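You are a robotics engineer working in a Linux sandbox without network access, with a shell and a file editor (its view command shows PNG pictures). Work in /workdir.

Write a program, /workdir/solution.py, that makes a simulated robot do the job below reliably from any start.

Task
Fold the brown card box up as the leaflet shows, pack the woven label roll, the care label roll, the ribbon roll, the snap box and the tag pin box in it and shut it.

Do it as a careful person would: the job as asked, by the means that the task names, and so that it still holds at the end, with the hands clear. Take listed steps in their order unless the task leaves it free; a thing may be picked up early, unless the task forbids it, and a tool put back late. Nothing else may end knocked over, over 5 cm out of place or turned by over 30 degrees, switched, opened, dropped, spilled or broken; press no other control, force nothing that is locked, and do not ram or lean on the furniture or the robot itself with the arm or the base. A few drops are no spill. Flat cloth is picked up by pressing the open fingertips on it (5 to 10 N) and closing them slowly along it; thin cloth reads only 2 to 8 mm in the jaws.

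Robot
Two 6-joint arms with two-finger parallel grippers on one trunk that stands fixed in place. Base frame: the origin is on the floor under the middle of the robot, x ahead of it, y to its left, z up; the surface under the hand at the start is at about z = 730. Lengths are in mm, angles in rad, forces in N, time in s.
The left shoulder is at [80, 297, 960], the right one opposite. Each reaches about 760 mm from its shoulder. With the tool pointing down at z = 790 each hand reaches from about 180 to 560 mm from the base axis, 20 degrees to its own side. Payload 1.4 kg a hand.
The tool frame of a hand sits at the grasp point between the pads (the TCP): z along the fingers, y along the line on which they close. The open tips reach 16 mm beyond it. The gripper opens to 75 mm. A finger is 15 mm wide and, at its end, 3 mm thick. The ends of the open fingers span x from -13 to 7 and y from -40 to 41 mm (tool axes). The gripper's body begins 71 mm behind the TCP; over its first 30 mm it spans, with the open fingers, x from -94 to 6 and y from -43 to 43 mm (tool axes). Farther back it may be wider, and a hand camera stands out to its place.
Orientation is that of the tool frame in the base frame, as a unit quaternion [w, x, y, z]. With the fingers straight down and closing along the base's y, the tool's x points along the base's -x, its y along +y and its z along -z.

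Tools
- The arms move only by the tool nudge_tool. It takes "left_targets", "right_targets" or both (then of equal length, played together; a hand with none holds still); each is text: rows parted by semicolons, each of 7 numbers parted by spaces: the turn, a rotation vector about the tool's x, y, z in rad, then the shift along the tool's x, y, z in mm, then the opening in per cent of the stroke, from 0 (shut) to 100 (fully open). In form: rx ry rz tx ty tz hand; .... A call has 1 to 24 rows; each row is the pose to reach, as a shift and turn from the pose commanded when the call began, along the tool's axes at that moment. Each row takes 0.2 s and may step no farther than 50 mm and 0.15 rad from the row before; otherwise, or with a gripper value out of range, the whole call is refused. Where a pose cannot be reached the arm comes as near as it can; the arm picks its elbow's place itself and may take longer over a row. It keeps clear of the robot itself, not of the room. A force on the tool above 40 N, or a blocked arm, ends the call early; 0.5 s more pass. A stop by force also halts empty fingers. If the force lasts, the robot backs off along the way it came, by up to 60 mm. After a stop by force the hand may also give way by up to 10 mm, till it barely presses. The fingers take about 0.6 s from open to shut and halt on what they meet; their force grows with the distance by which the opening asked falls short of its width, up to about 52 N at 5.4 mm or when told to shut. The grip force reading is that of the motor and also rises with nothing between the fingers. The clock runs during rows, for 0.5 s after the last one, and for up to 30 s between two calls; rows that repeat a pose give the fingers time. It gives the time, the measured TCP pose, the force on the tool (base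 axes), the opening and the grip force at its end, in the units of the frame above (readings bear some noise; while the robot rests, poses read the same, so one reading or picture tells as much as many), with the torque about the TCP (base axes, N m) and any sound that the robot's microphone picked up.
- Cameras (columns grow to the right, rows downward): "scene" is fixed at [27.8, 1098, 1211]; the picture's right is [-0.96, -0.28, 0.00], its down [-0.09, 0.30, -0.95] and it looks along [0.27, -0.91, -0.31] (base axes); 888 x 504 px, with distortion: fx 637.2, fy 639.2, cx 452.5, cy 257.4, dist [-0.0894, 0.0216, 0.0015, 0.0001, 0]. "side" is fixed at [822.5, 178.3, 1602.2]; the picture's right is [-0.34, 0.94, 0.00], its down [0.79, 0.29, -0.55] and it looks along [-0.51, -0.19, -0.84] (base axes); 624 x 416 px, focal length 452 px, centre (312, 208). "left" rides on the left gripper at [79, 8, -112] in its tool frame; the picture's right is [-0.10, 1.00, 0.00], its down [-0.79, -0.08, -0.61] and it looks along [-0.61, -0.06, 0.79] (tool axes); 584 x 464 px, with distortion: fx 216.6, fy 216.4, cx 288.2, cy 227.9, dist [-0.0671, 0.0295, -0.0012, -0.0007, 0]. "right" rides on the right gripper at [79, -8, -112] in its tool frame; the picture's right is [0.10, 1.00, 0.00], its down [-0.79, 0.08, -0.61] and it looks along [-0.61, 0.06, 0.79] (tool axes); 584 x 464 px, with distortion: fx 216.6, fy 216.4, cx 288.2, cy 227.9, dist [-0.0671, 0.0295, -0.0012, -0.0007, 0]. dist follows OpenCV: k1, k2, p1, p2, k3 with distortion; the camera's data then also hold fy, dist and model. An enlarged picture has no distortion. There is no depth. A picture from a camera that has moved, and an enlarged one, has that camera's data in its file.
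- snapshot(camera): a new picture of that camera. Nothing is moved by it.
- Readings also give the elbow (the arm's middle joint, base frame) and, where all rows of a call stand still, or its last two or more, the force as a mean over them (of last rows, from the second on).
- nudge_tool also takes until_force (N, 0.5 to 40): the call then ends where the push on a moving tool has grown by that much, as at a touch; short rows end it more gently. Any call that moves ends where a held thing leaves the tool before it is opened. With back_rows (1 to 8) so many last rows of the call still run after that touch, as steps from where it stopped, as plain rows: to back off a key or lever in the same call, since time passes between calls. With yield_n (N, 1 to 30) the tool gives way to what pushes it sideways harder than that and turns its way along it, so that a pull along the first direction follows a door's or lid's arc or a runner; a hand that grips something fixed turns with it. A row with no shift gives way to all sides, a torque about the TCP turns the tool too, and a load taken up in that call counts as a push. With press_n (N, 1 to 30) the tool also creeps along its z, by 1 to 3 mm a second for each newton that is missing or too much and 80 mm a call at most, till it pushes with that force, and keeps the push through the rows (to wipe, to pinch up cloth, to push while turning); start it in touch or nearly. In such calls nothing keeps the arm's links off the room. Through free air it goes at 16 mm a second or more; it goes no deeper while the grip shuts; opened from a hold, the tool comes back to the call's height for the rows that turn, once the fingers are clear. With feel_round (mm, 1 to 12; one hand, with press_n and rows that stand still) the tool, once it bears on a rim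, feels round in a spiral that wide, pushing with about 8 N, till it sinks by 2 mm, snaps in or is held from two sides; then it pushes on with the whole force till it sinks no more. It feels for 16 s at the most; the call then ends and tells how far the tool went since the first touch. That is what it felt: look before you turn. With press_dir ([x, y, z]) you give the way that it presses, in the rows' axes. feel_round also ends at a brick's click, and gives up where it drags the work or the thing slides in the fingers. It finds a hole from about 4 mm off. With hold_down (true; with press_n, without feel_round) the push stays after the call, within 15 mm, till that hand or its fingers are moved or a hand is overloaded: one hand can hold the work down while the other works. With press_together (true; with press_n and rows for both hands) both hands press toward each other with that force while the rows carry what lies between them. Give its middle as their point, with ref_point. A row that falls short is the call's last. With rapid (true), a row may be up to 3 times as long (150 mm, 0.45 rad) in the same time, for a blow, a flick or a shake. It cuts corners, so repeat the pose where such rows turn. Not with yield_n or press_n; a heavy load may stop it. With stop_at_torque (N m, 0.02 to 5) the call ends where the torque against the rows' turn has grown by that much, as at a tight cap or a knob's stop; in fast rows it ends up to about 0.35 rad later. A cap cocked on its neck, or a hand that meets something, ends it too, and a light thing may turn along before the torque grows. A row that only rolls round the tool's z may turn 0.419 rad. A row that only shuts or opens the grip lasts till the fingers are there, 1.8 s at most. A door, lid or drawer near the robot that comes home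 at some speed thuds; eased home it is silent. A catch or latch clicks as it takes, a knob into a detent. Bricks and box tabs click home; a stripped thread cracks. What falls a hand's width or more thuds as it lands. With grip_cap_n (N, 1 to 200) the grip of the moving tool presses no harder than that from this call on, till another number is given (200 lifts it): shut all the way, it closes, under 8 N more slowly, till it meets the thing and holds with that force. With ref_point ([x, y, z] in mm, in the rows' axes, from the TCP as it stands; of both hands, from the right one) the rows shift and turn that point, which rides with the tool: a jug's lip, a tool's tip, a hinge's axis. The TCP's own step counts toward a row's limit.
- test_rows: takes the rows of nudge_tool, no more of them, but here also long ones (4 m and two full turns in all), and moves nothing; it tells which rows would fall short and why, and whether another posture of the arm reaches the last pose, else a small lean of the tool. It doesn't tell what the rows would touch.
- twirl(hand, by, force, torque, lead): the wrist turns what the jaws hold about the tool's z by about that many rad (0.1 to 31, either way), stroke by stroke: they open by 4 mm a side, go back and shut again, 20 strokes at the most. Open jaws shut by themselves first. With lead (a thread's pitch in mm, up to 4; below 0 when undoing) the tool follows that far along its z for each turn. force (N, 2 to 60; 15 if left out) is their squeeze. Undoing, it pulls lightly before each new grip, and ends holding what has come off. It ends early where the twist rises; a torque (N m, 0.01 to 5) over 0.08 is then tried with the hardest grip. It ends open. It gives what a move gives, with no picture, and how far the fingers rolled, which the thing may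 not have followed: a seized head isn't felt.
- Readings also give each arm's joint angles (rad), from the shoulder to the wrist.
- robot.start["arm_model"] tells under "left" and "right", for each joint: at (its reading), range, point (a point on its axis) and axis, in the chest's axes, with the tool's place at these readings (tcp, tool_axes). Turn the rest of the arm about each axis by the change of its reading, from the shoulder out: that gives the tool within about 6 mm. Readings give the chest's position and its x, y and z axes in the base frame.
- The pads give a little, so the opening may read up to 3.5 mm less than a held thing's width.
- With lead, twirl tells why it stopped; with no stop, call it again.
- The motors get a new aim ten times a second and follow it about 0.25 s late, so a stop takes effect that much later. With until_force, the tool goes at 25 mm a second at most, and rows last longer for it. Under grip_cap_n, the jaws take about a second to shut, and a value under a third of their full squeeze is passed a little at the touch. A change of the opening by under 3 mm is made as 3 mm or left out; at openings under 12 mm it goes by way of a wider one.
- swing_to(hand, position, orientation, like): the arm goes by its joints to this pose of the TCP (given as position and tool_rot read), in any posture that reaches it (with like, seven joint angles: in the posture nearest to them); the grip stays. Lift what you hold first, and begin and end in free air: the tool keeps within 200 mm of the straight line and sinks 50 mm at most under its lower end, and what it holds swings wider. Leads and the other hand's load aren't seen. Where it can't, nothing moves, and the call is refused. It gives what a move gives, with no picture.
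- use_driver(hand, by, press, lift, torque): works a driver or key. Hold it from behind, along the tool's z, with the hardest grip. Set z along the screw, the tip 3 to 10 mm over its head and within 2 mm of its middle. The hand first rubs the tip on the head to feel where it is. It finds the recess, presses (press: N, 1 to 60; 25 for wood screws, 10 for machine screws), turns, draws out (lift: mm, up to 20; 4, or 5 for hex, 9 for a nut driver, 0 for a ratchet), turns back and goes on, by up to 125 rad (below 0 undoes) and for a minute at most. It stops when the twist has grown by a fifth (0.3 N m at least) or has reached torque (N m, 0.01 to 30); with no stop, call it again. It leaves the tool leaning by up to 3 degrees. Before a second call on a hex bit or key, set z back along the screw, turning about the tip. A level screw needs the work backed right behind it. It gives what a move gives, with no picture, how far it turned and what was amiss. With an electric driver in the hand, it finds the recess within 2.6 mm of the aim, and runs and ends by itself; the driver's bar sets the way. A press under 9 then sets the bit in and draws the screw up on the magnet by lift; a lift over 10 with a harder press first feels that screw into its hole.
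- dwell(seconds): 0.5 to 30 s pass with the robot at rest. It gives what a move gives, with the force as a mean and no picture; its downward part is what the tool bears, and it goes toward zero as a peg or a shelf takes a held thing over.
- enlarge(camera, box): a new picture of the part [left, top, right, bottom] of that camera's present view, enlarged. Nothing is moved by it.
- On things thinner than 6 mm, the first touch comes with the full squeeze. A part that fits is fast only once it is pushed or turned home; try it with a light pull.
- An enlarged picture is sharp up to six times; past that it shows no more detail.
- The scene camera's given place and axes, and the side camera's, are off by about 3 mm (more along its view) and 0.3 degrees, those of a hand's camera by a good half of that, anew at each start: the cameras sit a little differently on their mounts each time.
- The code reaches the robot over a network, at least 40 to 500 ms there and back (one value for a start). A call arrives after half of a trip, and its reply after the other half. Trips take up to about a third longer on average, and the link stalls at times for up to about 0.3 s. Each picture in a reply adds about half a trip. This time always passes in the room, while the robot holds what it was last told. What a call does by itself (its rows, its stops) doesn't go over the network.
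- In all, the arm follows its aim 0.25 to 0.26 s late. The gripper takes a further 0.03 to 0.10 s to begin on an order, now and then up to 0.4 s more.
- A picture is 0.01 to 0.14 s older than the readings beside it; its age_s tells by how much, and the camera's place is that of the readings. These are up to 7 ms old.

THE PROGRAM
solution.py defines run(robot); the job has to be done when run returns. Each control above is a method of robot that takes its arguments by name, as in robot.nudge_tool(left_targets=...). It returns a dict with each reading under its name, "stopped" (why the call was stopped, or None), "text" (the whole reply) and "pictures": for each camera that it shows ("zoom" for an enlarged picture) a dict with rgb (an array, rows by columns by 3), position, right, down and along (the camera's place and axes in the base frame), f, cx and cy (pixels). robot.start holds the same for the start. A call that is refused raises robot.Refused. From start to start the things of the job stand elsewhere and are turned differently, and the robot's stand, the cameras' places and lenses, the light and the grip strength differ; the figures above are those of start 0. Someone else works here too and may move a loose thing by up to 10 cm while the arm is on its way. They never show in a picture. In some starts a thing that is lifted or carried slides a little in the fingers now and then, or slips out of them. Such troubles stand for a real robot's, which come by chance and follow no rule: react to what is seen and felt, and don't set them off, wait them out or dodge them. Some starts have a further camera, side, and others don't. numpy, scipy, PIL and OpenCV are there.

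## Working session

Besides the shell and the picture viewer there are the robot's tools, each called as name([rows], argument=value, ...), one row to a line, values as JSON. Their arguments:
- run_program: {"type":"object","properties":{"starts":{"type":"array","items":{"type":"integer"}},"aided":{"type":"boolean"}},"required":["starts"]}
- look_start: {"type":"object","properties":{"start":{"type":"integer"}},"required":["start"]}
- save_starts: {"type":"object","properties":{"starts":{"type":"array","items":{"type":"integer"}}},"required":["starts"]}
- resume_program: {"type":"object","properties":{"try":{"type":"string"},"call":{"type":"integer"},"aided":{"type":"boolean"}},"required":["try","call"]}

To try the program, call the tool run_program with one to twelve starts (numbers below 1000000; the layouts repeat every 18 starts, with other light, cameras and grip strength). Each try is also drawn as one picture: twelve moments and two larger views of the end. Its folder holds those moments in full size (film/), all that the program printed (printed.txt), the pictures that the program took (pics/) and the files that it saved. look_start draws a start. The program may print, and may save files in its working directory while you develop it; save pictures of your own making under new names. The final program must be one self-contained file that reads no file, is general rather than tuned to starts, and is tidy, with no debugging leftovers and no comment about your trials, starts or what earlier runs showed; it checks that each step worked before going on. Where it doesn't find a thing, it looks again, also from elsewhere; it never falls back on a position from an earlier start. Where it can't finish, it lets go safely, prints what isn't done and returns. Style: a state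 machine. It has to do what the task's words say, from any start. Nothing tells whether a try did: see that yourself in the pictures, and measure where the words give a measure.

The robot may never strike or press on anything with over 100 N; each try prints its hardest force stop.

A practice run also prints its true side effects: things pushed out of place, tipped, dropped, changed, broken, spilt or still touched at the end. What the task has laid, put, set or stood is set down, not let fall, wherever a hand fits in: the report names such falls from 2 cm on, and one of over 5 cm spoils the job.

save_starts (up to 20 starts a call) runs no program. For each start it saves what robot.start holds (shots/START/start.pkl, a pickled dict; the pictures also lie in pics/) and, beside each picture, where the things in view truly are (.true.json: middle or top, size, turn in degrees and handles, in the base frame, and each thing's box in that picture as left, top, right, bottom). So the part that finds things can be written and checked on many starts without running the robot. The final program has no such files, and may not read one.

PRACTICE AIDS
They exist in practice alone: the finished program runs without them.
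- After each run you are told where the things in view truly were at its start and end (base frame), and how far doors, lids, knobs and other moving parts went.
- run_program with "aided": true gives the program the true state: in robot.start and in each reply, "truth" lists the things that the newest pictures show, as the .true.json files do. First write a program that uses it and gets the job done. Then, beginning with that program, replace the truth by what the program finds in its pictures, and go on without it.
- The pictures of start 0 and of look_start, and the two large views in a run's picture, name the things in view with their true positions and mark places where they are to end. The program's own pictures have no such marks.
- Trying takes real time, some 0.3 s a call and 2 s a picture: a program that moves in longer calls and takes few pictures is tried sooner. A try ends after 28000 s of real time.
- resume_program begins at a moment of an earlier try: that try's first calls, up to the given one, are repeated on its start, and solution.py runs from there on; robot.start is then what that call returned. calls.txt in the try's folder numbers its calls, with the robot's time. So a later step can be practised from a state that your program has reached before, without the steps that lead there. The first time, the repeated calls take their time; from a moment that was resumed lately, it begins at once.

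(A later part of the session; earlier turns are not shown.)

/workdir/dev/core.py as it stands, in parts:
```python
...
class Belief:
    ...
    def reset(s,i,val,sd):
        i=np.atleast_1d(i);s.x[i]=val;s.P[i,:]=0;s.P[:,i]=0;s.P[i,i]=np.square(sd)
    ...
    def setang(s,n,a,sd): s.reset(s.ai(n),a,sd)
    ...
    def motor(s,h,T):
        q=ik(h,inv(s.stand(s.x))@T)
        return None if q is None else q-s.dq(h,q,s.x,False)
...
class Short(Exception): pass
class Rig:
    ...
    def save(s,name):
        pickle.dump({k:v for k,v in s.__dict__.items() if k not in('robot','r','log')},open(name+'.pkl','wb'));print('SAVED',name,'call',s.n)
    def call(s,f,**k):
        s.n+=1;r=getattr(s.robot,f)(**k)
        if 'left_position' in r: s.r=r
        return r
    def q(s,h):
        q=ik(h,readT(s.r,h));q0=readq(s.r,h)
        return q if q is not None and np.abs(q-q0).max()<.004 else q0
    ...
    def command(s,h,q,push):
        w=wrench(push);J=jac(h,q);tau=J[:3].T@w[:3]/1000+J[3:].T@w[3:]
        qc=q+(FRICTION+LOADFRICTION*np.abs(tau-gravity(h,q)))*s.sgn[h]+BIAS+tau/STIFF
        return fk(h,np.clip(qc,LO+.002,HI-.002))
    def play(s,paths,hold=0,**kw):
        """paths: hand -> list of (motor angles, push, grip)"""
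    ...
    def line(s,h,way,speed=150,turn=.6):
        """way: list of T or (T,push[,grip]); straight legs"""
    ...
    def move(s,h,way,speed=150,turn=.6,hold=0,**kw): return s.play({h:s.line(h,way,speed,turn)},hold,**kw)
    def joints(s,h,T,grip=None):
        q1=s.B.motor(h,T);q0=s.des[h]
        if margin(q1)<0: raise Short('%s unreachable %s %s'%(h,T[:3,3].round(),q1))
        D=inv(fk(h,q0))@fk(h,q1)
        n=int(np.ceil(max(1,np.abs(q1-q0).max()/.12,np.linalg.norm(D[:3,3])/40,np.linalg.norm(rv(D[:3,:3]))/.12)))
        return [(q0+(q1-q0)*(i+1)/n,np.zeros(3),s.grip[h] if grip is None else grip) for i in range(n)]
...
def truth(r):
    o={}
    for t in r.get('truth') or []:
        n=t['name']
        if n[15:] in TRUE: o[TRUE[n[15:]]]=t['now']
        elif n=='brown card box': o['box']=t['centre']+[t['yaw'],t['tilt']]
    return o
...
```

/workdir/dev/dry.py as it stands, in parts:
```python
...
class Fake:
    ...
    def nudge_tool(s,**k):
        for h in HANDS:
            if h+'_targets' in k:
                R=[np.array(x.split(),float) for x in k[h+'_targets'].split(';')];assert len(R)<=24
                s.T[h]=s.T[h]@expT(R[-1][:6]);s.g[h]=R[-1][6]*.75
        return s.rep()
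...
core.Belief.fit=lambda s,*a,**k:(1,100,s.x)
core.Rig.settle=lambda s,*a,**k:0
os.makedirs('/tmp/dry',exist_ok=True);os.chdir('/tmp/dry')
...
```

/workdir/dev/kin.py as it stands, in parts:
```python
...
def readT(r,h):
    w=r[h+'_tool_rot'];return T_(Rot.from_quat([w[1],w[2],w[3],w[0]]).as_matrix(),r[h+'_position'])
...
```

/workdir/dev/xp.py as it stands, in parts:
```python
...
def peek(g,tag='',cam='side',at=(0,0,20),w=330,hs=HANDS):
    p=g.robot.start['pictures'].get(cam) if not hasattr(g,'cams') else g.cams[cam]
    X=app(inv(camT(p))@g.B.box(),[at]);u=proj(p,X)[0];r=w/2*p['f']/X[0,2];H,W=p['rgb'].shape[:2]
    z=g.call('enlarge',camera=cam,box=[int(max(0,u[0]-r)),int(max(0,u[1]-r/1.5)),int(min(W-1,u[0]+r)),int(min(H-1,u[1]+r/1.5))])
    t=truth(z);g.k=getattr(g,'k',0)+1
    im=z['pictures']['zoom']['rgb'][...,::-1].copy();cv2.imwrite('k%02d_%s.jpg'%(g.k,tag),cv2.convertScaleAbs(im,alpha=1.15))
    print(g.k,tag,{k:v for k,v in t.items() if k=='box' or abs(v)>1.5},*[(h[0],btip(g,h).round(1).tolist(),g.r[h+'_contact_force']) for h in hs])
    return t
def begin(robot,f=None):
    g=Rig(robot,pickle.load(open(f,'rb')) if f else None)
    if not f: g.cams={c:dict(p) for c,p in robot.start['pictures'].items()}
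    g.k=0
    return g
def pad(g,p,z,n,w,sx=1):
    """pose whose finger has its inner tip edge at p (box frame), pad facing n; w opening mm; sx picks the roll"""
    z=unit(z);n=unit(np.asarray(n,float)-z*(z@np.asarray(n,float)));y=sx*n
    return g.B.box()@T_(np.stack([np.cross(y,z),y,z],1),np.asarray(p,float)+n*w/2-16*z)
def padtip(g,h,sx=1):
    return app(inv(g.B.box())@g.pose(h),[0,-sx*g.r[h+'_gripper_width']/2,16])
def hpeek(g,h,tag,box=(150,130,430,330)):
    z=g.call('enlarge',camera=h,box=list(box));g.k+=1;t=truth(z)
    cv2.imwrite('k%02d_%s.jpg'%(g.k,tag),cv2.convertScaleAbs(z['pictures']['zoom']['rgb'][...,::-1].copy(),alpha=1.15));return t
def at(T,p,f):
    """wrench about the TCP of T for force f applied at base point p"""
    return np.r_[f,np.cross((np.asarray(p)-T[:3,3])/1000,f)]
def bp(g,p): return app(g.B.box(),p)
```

```bash
cd /workdir; cat > solution.py <<'EOF'
import sys;sys.path.insert(0,'/workdir/dev')
from xp import *
def run(robot):
    g=begin(robot,'/workdir/runs/011_start4/s0.pkl');g.grip['left']=100;h='left'
    def P(x,z,t,w,f=0,gr=None):
        t=np.radians(t);p=[x,-10,z];T=pad(g,p,[-np.sin(t),.0,-np.cos(t)],[-1,0,0],w,-1)
        return (T,at(T,bp(g,p),[0,0,-f]),w/.75 if gr is None else gr)
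    def pk(tag):
        t=hpeek(g,h,tag,(130,150,400,330));r=g.r
        print(tag,{k:v for k,v in t.items() if k=='box' or abs(v)>.5},padtip(g,h,1).round(1),padtip(g,h,-1).round(1),r['left_contact_force'],r['left_ft_torque'],r['left_gripper_width'],r['left_grip_force'])
    F=22
    g.play({h:g.joints(h,P(-80,30,0,75)[0])})
    g.move(h,[P(-80,10,0,75)],speed=60)
    g.move(h,[P(-80,1.5,0,75),P(-80,1.5,0,75,F)],speed=30,hold=1);pk('anchor')
    g.move(h,[P(-80,1.5,-3.5,75,F)],speed=30,hold=1);pk('table')
    g.move(h,[P(-80,1.5,-3.7,62,F,0)],speed=30,hold=6,grip_cap_n=15);pk('pinch')
    for t in (0,5,10,15,20):
        g.move(h,[P(-80,1.5,t,max(50,g.r['left_gripper_width']),F,0)],turn=.3);pk('t%d'%t)
        if g.r['left_gripper_width']<25: break
    g.move(h,[P(-80,1.5,20,75,15)],hold=2);pk('rel')
    g.move(h,[P(-80,1.5,0,75,15)],hold=2);pk('down')
    for w in (55,45,35,25,18):
        g.move(h,[P(-80,1.5,10,w,15)],hold=2,grip_cap_n=200);pk('w%d'%w)
    g.move(h,[P(-80,1.5,10,75,15)],hold=2);pk('rel')
    g.call('dwell',seconds=20);pk('later')
EOF
python3 dev/dry.py 4
```

```text
dry ok
```

resume_program(try="011_start4", call=15, aided=true)

```text
start 4: the program ran to its end; ended at 84 s after 36 calls; force stops 0; side effects: trims box is still touched; picture: runs/017_start4/film.png
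truly, at the start (base frame, mm): brown card box middle [379.0, 28.0, 731.0], turned 177.0 degrees; woven label roll middle [491.0, -284.0, 739.0], turned 12.0 degrees; brown card box inside top [379.0, 26.0, 733.0], turned 177.0 degrees; care label roll middle [602.0, -163.0, 740.0], turned -83.0 degrees; ribbon roll middle [576.0, 24.0, 738.0], turned -171.0 degrees; snap box middle [693.0, 242.0, 740.0], turned 122.0 degrees; tag pin box middle [600.0, 123.0, 740.0], turned -125.0 degrees; brown card box wall top middle [384.0, 143.0, 731.0], turned to -0.0 degrees (shut 90.0, open 0.0); brown card box inner wall middle [386.0, 168.0, 731.0], turned to 0.0 degrees (shut 90.0, open 0.0); brown card box front wall middle [383.0, 117.0, 731.0], turned to -0.0 degrees (shut 90.0, open 0.0); brown card box right front ear middle [264.0, 125.0, 731.0], turned to -0.0 degrees (shut 90.0, open 0.0); brown card box left front ear middle [502.0, 114.0, 731.0], turned to -0.0 degrees (shut 90.0, open 0.0); brown card box right side middle [260.0, 33.0, 731.0], turned to 0.0 degrees (shut 90.0, open 0.0); brown card box left side middle [498.0, 22.0, 731.0], turned to 0.0 degrees (shut 90.0, open 0.0); brown card box back wall middle [375.0, -62.0, 731.0], turned to -0.0 degrees (shut 90.0, open 0.0); brown card box right back ear middle [256.0, -56.0, 731.0], turned to 0.0 degrees (shut 90.0, open 0.0)
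truly, at the end (base frame, mm): brown card box middle [385.0, 29.0, 731.0], turned 177.0 degrees; woven label roll middle [491.0, -284.0, 739.0], turned 12.0 degrees; brown card box inside top [385.0, 27.0, 733.0], turned 177.0 degrees; care label roll middle [602.0, -163.0, 740.0], turned -83.0 degrees; ribbon roll middle [576.0, 24.0, 738.0], turned -171.0 degrees; snap box middle [693.0, 242.0, 740.0], turned 122.0 degrees; tag pin box middle [600.0, 123.0, 740.0], turned -125.0 degrees; brown card box left side middle [504.0, 23.0, 736.0], turned to 11.4 degrees (shut 90.0, open 0.0); brown card box left front ear middle [508.0, 115.0, 736.0], turned to 0.0 degrees (shut 90.0, open 0.0); brown card box left back ear middle [500.0, -66.0, 736.0], turned to 0.1 degrees (shut 90.0, open 0.0); brown card box front wall middle [390.0, 118.0, 732.0], turned to 0.1 degrees (shut 90.0, open 0.0); brown card box wall top middle [391.0, 144.0, 732.0], turned to -0.0 degrees (shut 90.0, open 0.0); brown card box back wall middle [381.0, -61.0, 731.0], turned to 0.1 degrees (shut 90.0, open 0.0); brown card box inner wall middle [392.0, 169.0, 732.0], turned to -0.0 degrees (shut 90.0, open 0.0); brown card box left lid wing middle [486.0, -152.0, 732.0], turned to 0.1 degrees (shut 90.0, open 0.0); brown card box lid flap middle [374.0, -224.0, 732.0], turned to -0.0 degrees (shut 90.0, open 0.0)
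truly, parts that move: brown card box wall top turns from 90 (shut) to 0 (open) degrees: -0 at the start, -0 to -0 on the way, -0 at the end; brown card box inner wall turns from 90 (shut) to 0 (open) degrees: 0 at the start, 0 to 0 on the way, -0 at the end; brown card box front wall turns from 90 (shut) to 0 (open) degrees: -0 at the start, -0 to 0.2 on the way, 0.1 at the end; brown card box right front ear turns from 90 (shut) to 0 (open) degrees: -0 at the start, -0 to -0 on the way, -0 at the end; brown card box left front ear turns from 90 (shut) to 0 (open) degrees: -0 at the start, -0 to -0 on the way, 0 at the end; brown card box right side turns from 90 (shut) to 0 (open) degrees: 0 at the start, 0 to 0 on the way, 0 at the end; brown card box left side turns from 90 (shut) to 0 (open) degrees: 0 at the start, 0 to 25 on the way, 11.4 at the end; brown card box back wall turns from 90 (shut) to 0 (open) degrees: -0 at the start, -0 to 0.1 on the way, 0.1 at the end
anchor {'box': [379.0, 27.0, 731.0, 177.0, 0]} [-148.3  -11.8   -1.6] [-73.3 -11.8  -0. ] [-3.7, 3.0, 23.6] [0.05, 0.86, -0.03] 75.0 0.0
table {'box': [380.0, 28.0, 732.0, 177.0, 0]} [-150.1  -14.4   -3.3] [-76.2 -15.7   1.8] [-8.6, 4.5, 22.5] [-0.27, -0.8, 0.17] 74.1 0.0
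pinch {'box': [381.0, 27.0, 731.0, 177.0, 0]} [-143.5  -12.9   -2.5] [-83.2 -13.9   0.5] [0.1, -0.2, 21.1] [0.07, 0.49, -0.11] 60.3 14.5
t0 {'box': [381.0, 27.0, 731.0, 177.0, 0], 'sideL': 4.8} [-142.3  -12.2    0.6] [-82.  -13.3   0.2] [1.7, 0.2, 22.3] [-0.02, 0.79, -0.26] 60.3 13.4
t5 {'box': [381.0, 27.0, 731.0, 177.0, 0], 'sideL': 11.7} [-140.   -13.1    4.9] [-80.6 -14.1  -0.5] [1.7, 0.6, 21.3] [-0.01, 0.83, -0.35] 59.7 11.7
t10 {'box': [381.0, 27.0, 731.0, 177.0, 0], 'sideL': 18.3} [-137.1  -13.7    8.6] [-78.6 -15.   -1.3] [2.5, 0.1, 22.3] [0.04, 0.82, -0.35] 59.4 9.3
t15 {'box': [381.0, 27.0, 731.0, 177.0, 0], 'sideL': 25.0} [-134.3  -14.5   12.6] [-77.6 -15.7  -1.8] [1.6, -0.1, 21.3] [0.04, 0.7, -0.31] 58.5 11.9
t20 {'box': [382.0, 28.0, 731.0, 177.0, 0], 'sideL': 9.8} [-116.4  -15.4   10.3] [-84.  -15.9  -0.9] [-1.3, 0.3, 19.9] [-0.01, 0.27, -0.07] 34.2 0.1
rel {'box': [383.0, 28.0, 731.0, 177.0, 0], 'sideL': 9.8} [-157.1  -18.6   26.9] [-87.6 -17.8   0.3] [-0.4, 0.2, 13.5] [-0.01, 0.39, 0.09] 74.4 0.1
down {'box': [383.0, 28.0, 731.0, 177.0, 0], 'sideL': 9.8} [-164.8  -15.8    3.8] [-89.8 -15.7   1.1] [-2.5, 1.1, 14.4] [0.04, 0.43, -0.06] 75.0 0.0
w55 {'box': [384.0, 28.0, 731.0, 177.0, 0], 'sideL': 11.4} [-142.4  -15.5   12.7] [-89.  -14.9   1.2] [2.6, 0.0, 12.6] [0.0, 0.4, -0.1] 54.6 0.0
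w45 {'box': [385.0, 29.0, 731.0, 177.0, 0], 'sideL': 11.4} [-132.6  -15.5   10.4] [-89.5 -15.    1.3] [3.1, 0.4, 13.8] [0.0, 0.3, -0.12] 44.1 0.0
w35 {'box': [385.0, 29.0, 731.0, 177.0, 0], 'sideL': 11.4} [-124.   -15.7    8.3] [-89.9 -15.4   1.1] [2.6, 0.8, 14.1] [-0.04, 0.26, -0.1] 34.8 0.1
w25 {'box': [386.0, 29.0, 731.0, 177.0, 0], 'sideL': 11.4} [-114.1  -15.8    6.3] [-90.  -15.5   1.1] [2.6, 0.7, 14.2] [-0.04, 0.16, -0.13] 24.6 0.1
w18 {'box': [387.0, 29.0, 731.0, 177.0, 0], 'sideL': 11.4} [-108.3  -15.9    5. ] [-90.7 -15.6   1.1] [2.5, -1.0, 14.3] [0.01, 0.09, -0.04] 18.0 0.1
rel {'box': [385.0, 29.0, 731.0, 177.0, 0], 'sideL': 11.4} [-163.1  -18.5   16.6] [-90.7 -17.3   0.8] [-1.7, 1.5, 14.1] [0.03, 0.37, 0.08] 74.1 0.0
later {'box': [385.0, 29.0, 731.0, 177.0, 0], 'sideL': 11.4} [-162.6  -17.1   16.3] [-90.2 -16.4   0.7] [-1.5, 1.1, 13.5] [0.04, 0.42, 0.05] 74.1 0.1
```

```bash
cd /workdir
cat > solution.py <<'EOF'
import sys;sys.path.insert(0,'/workdir/dev')
from xp import *
def run(robot):
    g=begin(robot,'/workdir/runs/011_start4/s0.pkl');g.grip['left']=100;h='left'
    def P(x,z,t,w,f=0,gr=None,sh=0):
        t=np.radians(t);p=[x,-35,z];T=pad(g,p,[-np.sin(t),.1,-np.cos(t)],[-1,0,0],w,-1)
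        return (T,at(T,bp(g,np.add(p,[-sh*w,0,0])),[0,0,-f]),w/.75 if gr is None else gr)
    def pk(tag):
        t=hpeek(g,h,tag,(130,150,400,330));r=g.r
        print(tag,{k:v for k,v in t.items() if k=='box' or abs(v)>.5},padtip(g,h,1).round(1),padtip(g,h,-1).round(1),r['left_contact_force'],r['left_ft_torque'],r['left_gripper_width'],r['left_grip_force'])
    F=25;X=-75
    g.play({h:g.joints(h,P(X,30,-2.3,75)[0])})
    g.move(h,[P(X,10,-2.3,75)],speed=60)
    g.move(h,[P(X,1.5,-2.3,75),P(X,1.5,-2.3,75,F,sh=.15)],speed=30,hold=1);pk('anchor')
    g.move(h,[P(X,1.5,-2.3,67,F,0,sh=.15)],speed=30,hold=5,grip_cap_n=18);pk('pinch')
    X=padtip(g,h,-1)[0];w=g.r['left_gripper_width']
    g.move(h,[P(X,1.5,17,w,F,0)],turn=.3);pk('t17')
    for t in (30,30):
        g.move(h,[P(X,1.5,12,70,F)],hold=1)
        g.move(h,[P(X,1.5,-2,70,F)],hold=1);pk('down')
        g.move(h,[P(X,1.5,-2,w-2,F,0)],hold=5);pk('pinch')
        X=padtip(g,h,-1)[0];w=g.r['left_gripper_width']
        g.move(h,[P(X,1.5,15,w-3,F,0)],turn=.3);pk('t15')
        if g.r['left_gripper_width']<20: break
        g.move(h,[P(X,1.5,t,w-6,F,0)],turn=.3);pk('t%d'%t)
        if g.r['left_gripper_width']<20: break
    g.move(h,[P(-94,2.5,18,3,4,0)],hold=3,grip_cap_n=200);pk('shut')
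    g.move(h,[P(-80,8,10,40)],hold=2);pk('rel')
    g.call('dwell',seconds=20);pk('later')
    g.save('s1')
EOF
python3 dev/dry.py 4
```

```text
  36.4 -103.3  -73.3] [  36.4 -103.3  -73.3] [0, 0, 0] [0, 0, 0] 0.0 0
down {'box': [379.0, 28.0, 731.0, 177.0, 0]} [-103.5  -79.8  -83.1] [-34.1 -80.3 -74.1] [0, 0, 0] [0, 0, 0] 69.975 0
pinch {'box': [379.0, 28.0, 731.0, 177.0, 0]} [-12.  -78.7 -68.1] [-12.  -78.7 -68.1] [0, 0, 0] [0, 0, 0] 0.0 0

Traceback (most recent call last):
  File "/workdir/dev/dry.py", line 39, in <module>
    with contextlib.redirect_stdout(o): runpy.run_path('/workdir/solution.py')['run'](f)
                                        ~~~~~~~~~~~~~~~~~~~~~~~~~~~~~~~~~~~~~~~~~~~~~^^^
  File "/workdir/solution.py", line 23, in run
    g.move(h,[P(X,1.5,15,w-3,F,0)],turn=.3);pk('t15')
    ~~~~~~^^^^^^^^^^^^^^^^^^^^^^^^^^^^^^^^^
  File "/workdir/dev/core.py", line 167, in move
    def move(s,h,way,speed=150,turn=.6,hold=0,**kw): return s.play({h:s.line(h,way,speed,turn)},hold,**kw)
                                                                      ~~~~~~^^^^^^^^^^^^^^^^^^
  File "/workdir/dev/core.py", line 163, in line
    if margin(q)<0: raise Short('%s unreachable %s %s'%(h,T[:3,3].round(),q))
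                    ^^^^^^^^^^^^^^^^^^^^^^^^^^^^^^^^^^^^^^^^^^^^^^^^^^^^^^^^^
core.Short: left unreachable [386.  62. 748.] [0.5 0.6 2.1 0.1 1.6 2.1]
```

resume_program(try="011_start4", call=15, aided=true)

```text
start 4: the program crashed; ended at 49 s after 16 calls; force stops 0; side effects: trims box left side is still touched; picture: runs/018_start4/film.png
truly, at the start (base frame, mm): brown card box middle [379.0, 28.0, 731.0], turned 177.0 degrees; woven label roll middle [491.0, -284.0, 739.0], turned 12.0 degrees; brown card box inside top [379.0, 26.0, 733.0], turned 177.0 degrees; care label roll middle [602.0, -163.0, 740.0], turned -83.0 degrees; ribbon roll middle [576.0, 24.0, 738.0], turned -171.0 degrees; snap box middle [693.0, 242.0, 740.0], turned 122.0 degrees; tag pin box middle [600.0, 123.0, 740.0], turned -125.0 degrees; brown card box wall top middle [384.0, 143.0, 731.0], turned to -0.0 degrees (shut 90.0, open 0.0); brown card box inner wall middle [386.0, 168.0, 731.0], turned to 0.0 degrees (shut 90.0, open 0.0); brown card box front wall middle [383.0, 117.0, 731.0], turned to -0.0 degrees (shut 90.0, open 0.0); brown card box right front ear middle [264.0, 125.0, 731.0], turned to -0.0 degrees (shut 90.0, open 0.0); brown card box left front ear middle [502.0, 114.0, 731.0], turned to -0.0 degrees (shut 90.0, open 0.0); brown card box right side middle [260.0, 33.0, 731.0], turned to 0.0 degrees (shut 90.0, open 0.0); brown card box left side middle [498.0, 22.0, 731.0], turned to 0.0 degrees (shut 90.0, open 0.0); brown card box back wall middle [375.0, -62.0, 731.0], turned to -0.0 degrees (shut 90.0, open 0.0); brown card box right back ear middle [256.0, -56.0, 731.0], turned to 0.0 degrees (shut 90.0, open 0.0)
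truly, at the end (base frame, mm): brown card box middle [377.0, 26.0, 731.0], turned 179.0 degrees; woven label roll middle [491.0, -284.0, 739.0], turned 12.0 degrees; brown card box inside top [377.0, 25.0, 733.0], turned 179.0 degrees; care label roll middle [602.0, -163.0, 740.0], turned -83.0 degrees; ribbon roll middle [576.0, 24.0, 738.0], turned -171.0 degrees; snap box middle [693.0, 242.0, 740.0], turned 122.0 degrees; tag pin box middle [600.0, 123.0, 740.0], turned -125.0 degrees; brown card box left side middle [491.0, 24.0, 746.0], turned to 41.3 degrees (shut 90.0, open 0.0); brown card box left front ear middle [493.0, 116.0, 746.0], turned to 0.0 degrees (shut 90.0, open 0.0); brown card box front wall middle [379.0, 116.0, 732.0], turned to 0.4 degrees (shut 90.0, open 0.0); brown card box left back ear middle [489.0, -65.0, 746.0], turned to 0.0 degrees (shut 90.0, open 0.0); brown card box wall top middle [380.0, 142.0, 732.0], turned to -0.0 degrees (shut 90.0, open 0.0); brown card box inner wall middle [380.0, 167.0, 732.0], turned to -0.0 degrees (shut 90.0, open 0.0); brown card box back wall middle [376.0, -63.0, 731.0], turned to 0.0 degrees (shut 90.0, open 0.0); brown card box left lid wing middle [482.0, -152.0, 732.0], turned to 0.0 degrees (shut 90.0, open 0.0); brown card box lid flap middle [372.0, -226.0, 732.0], turned to -0.0 degrees (shut 90.0, open 0.0)
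truly, parts that move: brown card box wall top turns from 90 (shut) to 0 (open) degrees: -0 at the start, -0 to -0 on the way, -0 at the end; brown card box inner wall turns from 90 (shut) to 0 (open) degrees: 0 at the start, 0 to 0 on the way, -0 at the end; brown card box front wall turns from 90 (shut) to 0 (open) degrees: -0 at the start, -0 to 0.4 on the way, 0.4 at the end; brown card box right front ear turns from 90 (shut) to 0 (open) degrees: -0 at the start, -0 to -0 on the way, -0 at the end; brown card box left front ear turns from 90 (shut) to 0 (open) degrees: -0 at the start, -0 to -0 on the way, 0 at the end; brown card box right side turns from 90 (shut) to 0 (open) degrees: 0 at the start, 0 to 0 on the way, 0 at the end; brown card box left side turns from 90 (shut) to 0 (open) degrees: 0 at the start, 0 to 41.3 on the way, 41.3 at the end; brown card box back wall turns from 90 (shut) to 0 (open) degrees: -0 at the start, -0 to -0 on the way, 0 at the end
anchor {'box': [379.0, 28.0, 731.0, 177.0, 0]} [-146.4  -38.1   -3.2] [-72.1 -38.1   0.3] [-5.7, 3.0, 27.1] [0.09, -0.84, 0.27] 74.4 0.0
pinch {'box': [381.0, 28.0, 731.0, 177.0, 0]} [-140.7  -38.6   -4.1] [-72.7 -38.6  -1.1] [1.1, 1.9, 24.6] [0.17, 0.58, -0.02] 68.1 14.9
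t17 {'box': [381.0, 28.0, 731.0, 177.0, 0], 'sideL': 30.8} [-131.1  -40.5   16.2] [-70.5 -40.3  -2. ] [1.6, -0.4, 23.9] [0.14, 0.74, -0.22] 63.3 10.6
down {'box': [381.0, 28.0, 731.0, 177.0, 0], 'sideL': 10.0} [-151.7  -40.    -0.5] [-81.8 -39.6  -0.2] [-2.3, 1.3, 23.8] [0.21, 0.76, 0.08] 69.9 0.1
pinch {'box': [381.0, 28.0, 731.0, 177.0, 0], 'sideL': 10.6} [-142.   -39.2   -1. ] [-80.8 -39.1  -0.4] [-0.1, 0.3, 24.4] [0.27, 0.69, 0.03] 61.2 15.7
t15 {'box': [381.0, 28.0, 731.0, 177.0, 0], 'sideL': 32.9} [-132.7  -39.8   12.3] [-78.1 -39.5  -2.1] [1.2, -1.3, 21.7] [0.08, 0.6, -0.24] 56.4 10.6
   ! 31 ['stops so far: 1', 'stopped in row 5 (left hand): the arm was blocked (hand on something outside); the commanded pose is now the measured one']
Traceback (most recent call last):
  File "solution.py", line 25, in run
    g.move(h,[P(X,1.5,t,w-6,F,0)],turn=.3);pk('t%d'%t)
    ~~~~~~^^^^^^^^^^^^^^^^^^^^^^^^^^^^^^^^
  File "/workdir/dev/core.py", line 167, in move
    def move(s,h,way,speed=150,turn=.6,hold=0,**kw): return s.play({h:s.line(h,way,speed,turn)},hold,**kw)
                                                            ~~~~~~^^^^^^^^^^^^^^^^^^^^^^^^^^^^^^^^^^^^^^^^
  File "/workdir/dev/core.py", line 153, in play
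    return s.send(poses,grips,**kw)
           ~~~~~~^^^^^^^^^^^^^^^^^^
  File "/workdir/dev/core.py", line 138, in send
    if r['stopped'] or any('out of reach' in k for k in r): raise Short(str(odd))
                                                            ^^^^^^^^^^^^^^^^^^^^^
core.Short: ['stops so far: 1', 'stopped in row 5 (left hand): the arm was blocked (hand on something outside); the commanded pose is now the measured one']
```

```bash
cd /workdir
cat >> dev/xp.py <<'EOF'
def show(g,h,tag,pic=False,cam=None):
    if cam: t=peek(g,tag,cam=cam,hs=[h]);return t
    if pic: t=hpeek(g,h,tag,(110,110,450,360))
    else: t=truth(g.call('enlarge',camera='side',box=[150,100,620,400]))
    r=g.r;old=getattr(g,'old',{});g.old=t
    print(tag,{k:v for k,v in t.items() if k not in old or np.abs(np.subtract(v,old[k])).max()>.4},padtip(g,h,1).round(1),padtip(g,h,-1).round(1),r[h+'_contact_force'],r[h+'_gripper_width'],r[h+'_grip_force'])
    return t
def sync(g,t):
    b=t['box'];g.B.reset(g.B.ix['box'],[b[0],b[1],np.radians(b[3])],[1,1,.01])
    for k,v in t.items():
        if k!='box': g.B.setang(k,v,1)
def foldup(g,h,h0,u,L,sx,lat=0,over=20,t1=25,t2=35,stop=9):
    u=np.r_[u,0.];v=np.cross([0,0,1.],u);h0=np.r_[h0,0.]
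    def P(d,t,w,f=0,gr=None,z=1.5,sh=0):
        t=np.radians(t);p=h0-d*u+[0,0,z];T=pad(g,p,np.sin(t)*u+lat*v-[0,0,np.cos(t)],u,w,sx)
        return (T,at(T,bp(g,p+sh*w*u),[0,0,-f]),w/.75 if gr is None else gr)
    D=lambda:float((h0-padtip(g,h,sx))@u)
    W=lambda:g.r[h+'_gripper_width']
    d=min(24,75-L-8);w0=L+d+8
    g.play({h:g.joints(h,P(d,-2.3,w0,z=60)[0],w0/.75)})
    g.move(h,[P(d,-2.3,w0,z=10)],speed=60)
    g.move(h,[P(d,-2.3,w0),P(d,-2.3,w0,22,sh=.1)],speed=30,hold=1)
    g.move(h,[P(d,-2.3,w0-8,22,0,sh=.1)],speed=30,hold=4,grip_cap_n=17);show(g,h,'pinch1')
    d=D();w=W()
    g.move(h,[P(d,15,w-3,22,0),P(d,t1,w-6,17,0)],turn=.3);show(g,h,'top1')
    g.move(h,[P(d,t1-5,w0,12)],hold=1)
    g.move(h,[P(d,-2,w0,8)],turn=.3,hold=1);show(g,h,'rest1')
    if stop==1: return
    g.move(h,[P(d,-2,w-5,15,0)],hold=4,grip_cap_n=10);show(g,h,'pinch2')
    d=D();w=W()
    g.move(h,[P(d,t2,w-12,13,0)],turn=.3);show(g,h,'top2')
    g.move(h,[P(d,t2-5,w0,10)],hold=1)
    g.move(h,[P(d,-2,w0,8)],turn=.3,hold=1);show(g,h,'rest2')
    g.move(h,[P(d,-2,d+L*.6,12,0)],hold=4);show(g,h,'pinch3')
    g.move(h,[P(D(),over,20,10,0)],turn=.3);show(g,h,'top3')
    g.move(h,[P(2,over,3,3,0,z=2.5)],hold=3,grip_cap_n=200);show(g,h,'shut')
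    g.move(h,[P(14,over/2,32,z=10),P(14,0,32,z=70)],hold=1);return show(g,h,'rel')
EOF
cat > solution.py <<'EOF'
import sys;sys.path.insert(0,'/workdir/dev')
from xp import *
def run(robot):
    g=begin(robot,'/workdir/runs/011_start4/s0.pkl');h='left'
    t=foldup(g,h,[-96.5,-35],[-1,0],45.2,-1,-.1);sync(g,t)
    g.save('s1')
    t=foldup(g,h,[96.5,-20],[1,0],45.2,-1,0);sync(g,t)
    g.save('s2')
EOF
python3 - <<'EOF'
s=open('/workdir/dev/dry.py').read()
s=s.replace("s.g[h]=R[-1][6]*.75","s.g[h]=R[-1][6]*.75 or max(3,s.g[h]-8)")
s=s.replace("core.Rig.settle=","_cmd=core.Rig.command\ncore.Rig.command=lambda s,h,q,push:fk(h,q)\ncore.Rig.settle=")
open('/workdir/dev/dry.py','w').write(s)
EOF
python3 dev/dry.py 4
```

```text
dry ok
```

resume_program(try="011_start4", call=15, aided=true)

```text
start 4: the program crashed; ended at 49 s after 13 calls; force stops 0; side effects: trims box left side is still touched; picture: runs/019_start4/film.png
truly, at the start (base frame, mm): brown card box middle [379.0, 28.0, 731.0], turned 177.0 degrees; woven label roll middle [491.0, -284.0, 739.0], turned 12.0 degrees; brown card box inside top [379.0, 26.0, 733.0], turned 177.0 degrees; care label roll middle [602.0, -163.0, 740.0], turned -83.0 degrees; ribbon roll middle [576.0, 24.0, 738.0], turned -171.0 degrees; snap box middle [693.0, 242.0, 740.0], turned 122.0 degrees; tag pin box middle [600.0, 123.0, 740.0], turned -125.0 degrees; brown card box wall top middle [384.0, 143.0, 731.0], turned to -0.0 degrees (shut 90.0, open 0.0); brown card box inner wall middle [386.0, 168.0, 731.0], turned to 0.0 degrees (shut 90.0, open 0.0); brown card box front wall middle [383.0, 117.0, 731.0], turned to -0.0 degrees (shut 90.0, open 0.0); brown card box right front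 ear middle [264.0, 125.0, 731.0], turned to -0.0 degrees (shut 90.0, open 0.0); brown card box left front ear middle [502.0, 114.0, 731.0], turned to -0.0 degrees (shut 90.0, open 0.0); brown card box right side middle [260.0, 33.0, 731.0], turned to 0.0 degrees (shut 90.0, open 0.0); brown card box left side middle [498.0, 22.0, 731.0], turned to 0.0 degrees (shut 90.0, open 0.0); brown card box back wall middle [375.0, -62.0, 731.0], turned to -0.0 degrees (shut 90.0, open 0.0); brown card box right back ear middle [256.0, -56.0, 731.0], turned to 0.0 degrees (shut 90.0, open 0.0)
truly, at the end (base frame, mm): brown card box middle [379.0, 24.0, 731.0], turned -179.0 degrees; woven label roll middle [491.0, -284.0, 739.0], turned 12.0 degrees; brown card box inside top [380.0, 22.0, 733.0], turned -179.0 degrees; care label roll middle [602.0, -163.0, 740.0], turned -83.0 degrees; ribbon roll middle [576.0, 24.0, 738.0], turned -171.0 degrees; snap box middle [693.0, 242.0, 740.0], turned 122.0 degrees; tag pin box middle [600.0, 123.0, 740.0], turned -125.0 degrees; brown card box left side middle [490.0, 26.0, 749.0], turned to 52.1 degrees (shut 90.0, open 0.0); brown card box left front ear middle [488.0, 117.0, 749.0], turned to 0.0 degrees (shut 90.0, open 0.0); brown card box front wall middle [378.0, 113.0, 732.0], turned to 0.1 degrees (shut 90.0, open 0.0); brown card box left back ear middle [491.0, -63.0, 749.0], turned to 0.0 degrees (shut 90.0, open 0.0); brown card box wall top middle [377.0, 139.0, 732.0], turned to -0.0 degrees (shut 90.0, open 0.0); brown card box inner wall middle [377.0, 164.0, 732.0], turned to -0.0 degrees (shut 90.0, open 0.0); brown card box back wall middle [381.0, -66.0, 731.0], turned to 0.0 degrees (shut 90.0, open 0.0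); brown card box left lid wing middle [491.0, -150.0, 732.0], turned to 0.0 degrees (shut 90.0, open 0.0); brown card box lid flap middle [384.0, -229.0, 732.0], turned to -0.0 degrees (shut 90.0, open 0.0)
truly, parts that move: brown card box wall top turns from 90 (shut) to 0 (open) degrees: -0 at the start, -0 to -0 on the way, -0 at the end; brown card box inner wall turns from 90 (shut) to 0 (open) degrees: 0 at the start, 0 to 0 on the way, -0 at the end; brown card box front wall turns from 90 (shut) to 0 (open) degrees: -0 at the start, -0 to 0.1 on the way, 0.1 at the end; brown card box right front ear turns from 90 (shut) to 0 (open) degrees: -0 at the start, -0 to -0 on the way, -0 at the end; brown card box left front ear turns from 90 (shut) to 0 (open) degrees: -0 at the start, -0 to -0 on the way, 0 at the end; brown card box right side turns from 90 (shut) to 0 (open) degrees: 0 at the start, 0 to 0 on the way, -0 at the end; brown card box left side turns from 90 (shut) to 0 (open) degrees: 0 at the start, 0 to 52.1 on the way, 52.1 at the end; brown card box back wall turns from 90 (shut) to 0 (open) degrees: -0 at the start, -0 to -0 on the way, 0 at the end
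pinch1 {'box': [380.0, 28.0, 731.0, 177.0, 0], 'sideL': 0.1, 'earFL': 0.0, 'front': 0.0, 'earBL': 0.0, 'top': 0.0, 'inner': 0.0, 'back': 0.0, 'wingL': 0.0, 'flap': -0.0} [-141.4  -37.3   -2.1] [-74.3 -37.4   0.6] [2.1, -0.4, 21.1] 67.2 13.7
top1 {'box': [381.0, 28.0, 731.0, 177.0, 0], 'sideL': 12.2, 'sideR': -0.0} [-119.8  -40.    20.4] [-74.7 -38.1   0.1] [-0.3, 0.0, 17.1] 49.5 0.0
rest1 {'flap': -0.0} [-154.8  -38.     1. ] [-80.1 -37.9   2.3] [-3.2, 2.5, 8.8] 74.7 0.0
pinch2 {'box': [380.0, 28.0, 731.0, 177.0, 0], 'sideL': 14.2} [-141.1  -36.9    1.8] [-86.2 -36.6   2.1] [0.4, 0.6, 10.8] 54.9 5.4
   ! 28 ['stops so far: 1', 'stopped in row 11 (left hand): the arm was blocked (hand on something outside); the commanded pose is now the measured one']
Traceback (most recent call last):
  File "solution.py", line 5, in run
    t=foldup(g,h,[-96.5,-35],[-1,0],45.2,-1,-.1);sync(g,t)
  File "/workdir/dev/xp.py", line 72, in foldup
    g.move(h,[P(d,t2,w-12,13,0)],turn=.3);show(g,h,'top2')
    ~~~~~~^^^^^^^^^^^^^^^^^^^^^^^^^^^^^^^
  File "/workdir/dev/core.py", line 167, in move
    def move(s,h,way,speed=150,turn=.6,hold=0,**kw): return s.play({h:s.line(h,way,speed,turn)},hold,**kw)
                                                            ~~~~~~^^^^^^^^^^^^^^^^^^^^^^^^^^^^^^^^^^^^^^^^
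  File "/workdir/dev/core.py", line 153, in play
    return s.send(poses,grips,**kw)
           ~~~~~~^^^^^^^^^^^^^^^^^^
  File "/workdir/dev/core.py", line 138, in send
    if r['stopped'] or any('out of reach' in k for k in r): raise Short(str(odd))
                                                            ^^^^^^^^^^^^^^^^^^^^^
core.Short: ['stops so far: 1', 'stopped in row 11 (left hand): the arm was blocked (hand on something outside); the commanded pose is now the measured one']
```

```bash
cd /workdir; cat runs/019_start4/calls.txt | tail -14; ls runs/019_start4; cat > /tmp/t.py <<'EOF'
import sys;sys.path.insert(0,'/workdir/dev')
from xp import *
np.set_printoptions(precision=2)
class R: start={}
g=Rig(R(),pickle.load(open('/workdir/runs/011_start4/s0.pkl','rb')));h='left'
u=np.array([-1.,0,0]);v=np.cross([0,0,1.],u);h0=np.array([-96.5,-35,0])
def P(d,t,w,f=0,gr=None,z=1.5,sh=0,lat=-.1,sx=-1):
    t=np.radians(t);p=h0-d*u+[0,0,z];T=pad(g,p,np.sin(t)*u+lat*v-[0,0,np.cos(t)],u,w,sx)
    return (T,at(T,bp(g,p+sh*w*u),[0,0,-f]),w/.75 if gr is None else gr)
for tag,a in [('ok',(21,-2.3,75,25)),('ok',(24,17,68,25)),('ok',(22,25,61,17)),('ok',(16,15,58,25)),('bad',(16,27,55,25)),('bad',(16,30,55,25)),('bad',(10,32,43,13)),('bad',(10,35,43,13))]:
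    T,w,_=P(*a);q=g.B.motor(h,T);g.sgn[h]*=0;C=g.command(h,q,w);D=inv(fk(h,q))@C
    print(tag,a,q,ik(h,C)-q,np.linalg.norm(D[:3,3]).round(),np.linalg.norm(rv(D[:3,:3])).round(2),C[:3,3].round())
EOF
python3 /tmp/t.py
```

```text
15 24.8 s nudge_tool
16 28.9 s nudge_tool
17 30.7 s nudge_tool
18 33.3 s nudge_tool
19 35.1 s nudge_tool
20 35.4 s enlarge
21 38.4 s nudge_tool
22 38.6 s enlarge
23 40.1 s nudge_tool
24 42.5 s nudge_tool
25 42.8 s enlarge
26 44.9 s nudge_tool
27 45.2 s enlarge
28 49.2 s nudge_tool
calls.txt
film
film.png
pics
printed.txt
solution.py
ok (21, -2.3, 75, 25) [0.39 1.08 1.16 0.92 1.46 1.89] [ 0.    0.13  0.06 -0.06  0.19 -0.  ] 97.0 0.23 [466. 102. 663.]
ok (24, 17, 68, 25) [0.44 0.78 1.75 0.3  1.59 1.96] [ 0.    0.14  0.07  0.16  0.12 -0.04] 134.0 0.39 [396. 122. 673.]
ok (22, 25, 61, 17) [0.47 0.72 1.93 0.06 1.65 1.98] [-0.    0.09  0.05  0.17  0.06 -0.04] 108.0 0.33 [406. 106. 690.]
ok (16, 15, 58, 25) [0.43 0.82 1.69 0.37 1.57 1.95] [ 0.    0.14  0.07  0.15  0.13 -0.03] 133.0 0.38 [401. 120. 670.]
bad (16, 27, 55, 25) [ 0.47  0.72  1.96 -0.    1.66  1.98] [-0.    0.14  0.08  0.28  0.08 -0.06] 165.0 0.51 [363. 132. 664.]
bad (16, 30, 55, 25) [ 0.48  0.71  2.01 -0.09  1.69  1.98] [ 0.    0.14  0.08  0.3   0.07 -0.06] 173.0 0.54 [355. 135. 661.]
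bad (10, 32, 43, 13) [ 0.49  0.72  2.05 -0.16  1.7   1.99] [ 0.    0.07  0.04  0.17  0.03 -0.03] 96.0 0.3 [415.  97. 693.]
bad (10, 35, 43, 13) [ 0.5   0.71  2.1  -0.26  1.73  1.99] [ 0.    0.07  0.04  0.19  0.02 -0.03] 100.0 0.31 [411.  99. 691.]
```

```bash
cd /workdir; ls runs/019_start4/film runs/019_start4/pics; python3 -c "
import cv2
im=cv2.imread('runs/019_start4/film.png');print(im.shape)"
```

```text
runs/019_start4/film:
00_21s.png
01_21s.png
02_29s.png
03_29s.png
04_35s.png
05_35s.png
06_40s.png
07_40s.png
08_45s.png
09_45s.png
10_49s.png
11_49s.png

runs/019_start4/pics:
027_zoom.json
027_zoom.png
029_zoom.json
029_zoom.png
033_zoom.json
033_zoom.png
035_zoom.json
035_zoom.png
(1000, 1280, 3)
```

View /workdir/runs/019_start4/film.png

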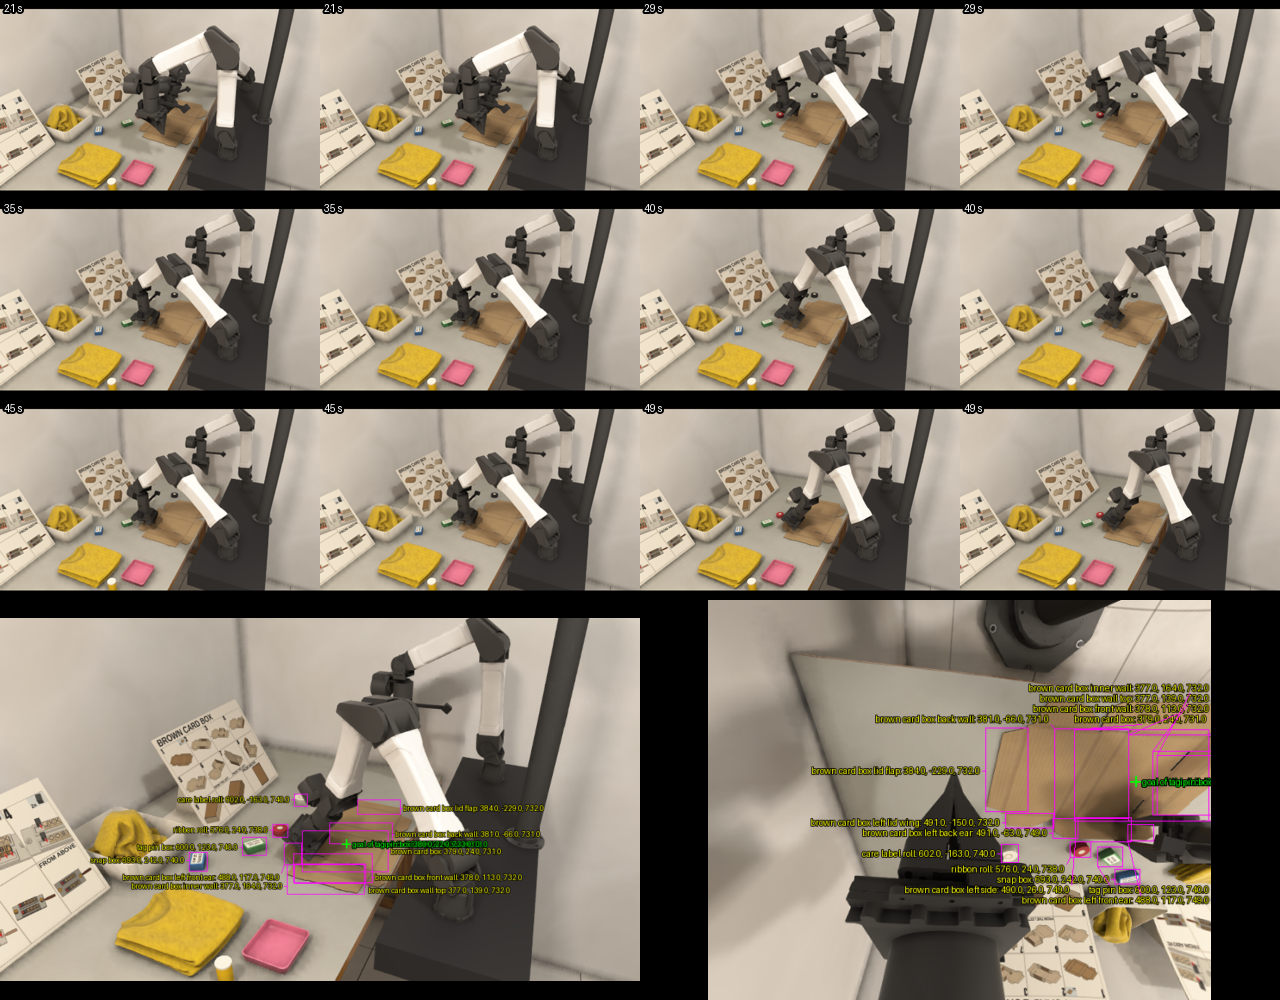

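```bash
cd /workdir; python3 - <<'EOF'
s=open('dev/core.py').read()
s=s.replace("""            if r['stopped'] or any('out of reach' in k for k in r): raise Short(str(odd))""",
"""            if r['stopped']:
                for h in rows: s.cmd[h]=readT(r,h);s.des[h]=s.q(h);s.push[h]=np.zeros(6);s.sgn[h]=np.zeros(6)
            if r['stopped'] or any('out of reach' in k for k in r): raise Short(str(odd))""")
open('dev/core.py','w').write(s)
EOF
cat > solution.py <<'EOF'
import sys;sys.path.insert(0,'/workdir/dev')
from xp import *
def run(robot):
    g=begin(robot,'/workdir/runs/011_start4/s0.pkl');h='left';np.set_printoptions(precision=2)
    def P(t,f=0,z=1.5,w=50):
        t=np.radians(t);p=[-60,-35,z];T=pad(g,p,[-np.sin(t),.1,-np.cos(t)],[-1,0,0],w,-1)
        return (T,at(T,bp(g,p),[0,0,-f]),w/.75)
    def mv(tag,way,**k):
        t0=g.r['t'];path=g.line(h,way,speed=60,turn=.3);C=None
        try: g.play({h:path},**k);ok='ok';C=g.cmd[h]
        except Short: ok='STOP';C=g.command(h,path[-1][0],path[-1][1])
        D=inv(readT(g.r,h))@C
        print(tag,ok,'rows',len(path)+k.get('hold',0),'extra %.2f'%(g.r['t']-t0-.2*(len(path)+k.get('hold',0))),ik(h,C)-g.q(h),D[:3,3].round(),np.linalg.norm(rv(D[:3,:3])).round(2),g.r[h+'_contact_force'])
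    g.play({h:g.joints(h,P(0,z=30)[0],66)})
    for F in (5,13,20):
        for hold in (0,1):
            mv('press%d'%F,[P(2,z=6),P(2),P(2,F)],hold=hold)
            mv('tilt%d/%d'%(F,hold),[P(35,F)],hold=hold)
            mv('back',[P(35),P(35,z=8),P(2,z=8)])
    mv('t35',[P(35,z=8),P(35)])
    for F in (8,14,20): mv('push%d'%F,[P(35,F)])
    mv('back',[P(35),P(35,z=8),P(2,z=8)])
EOF
python3 dev/dry.py 4
```

```text
dry ok
```

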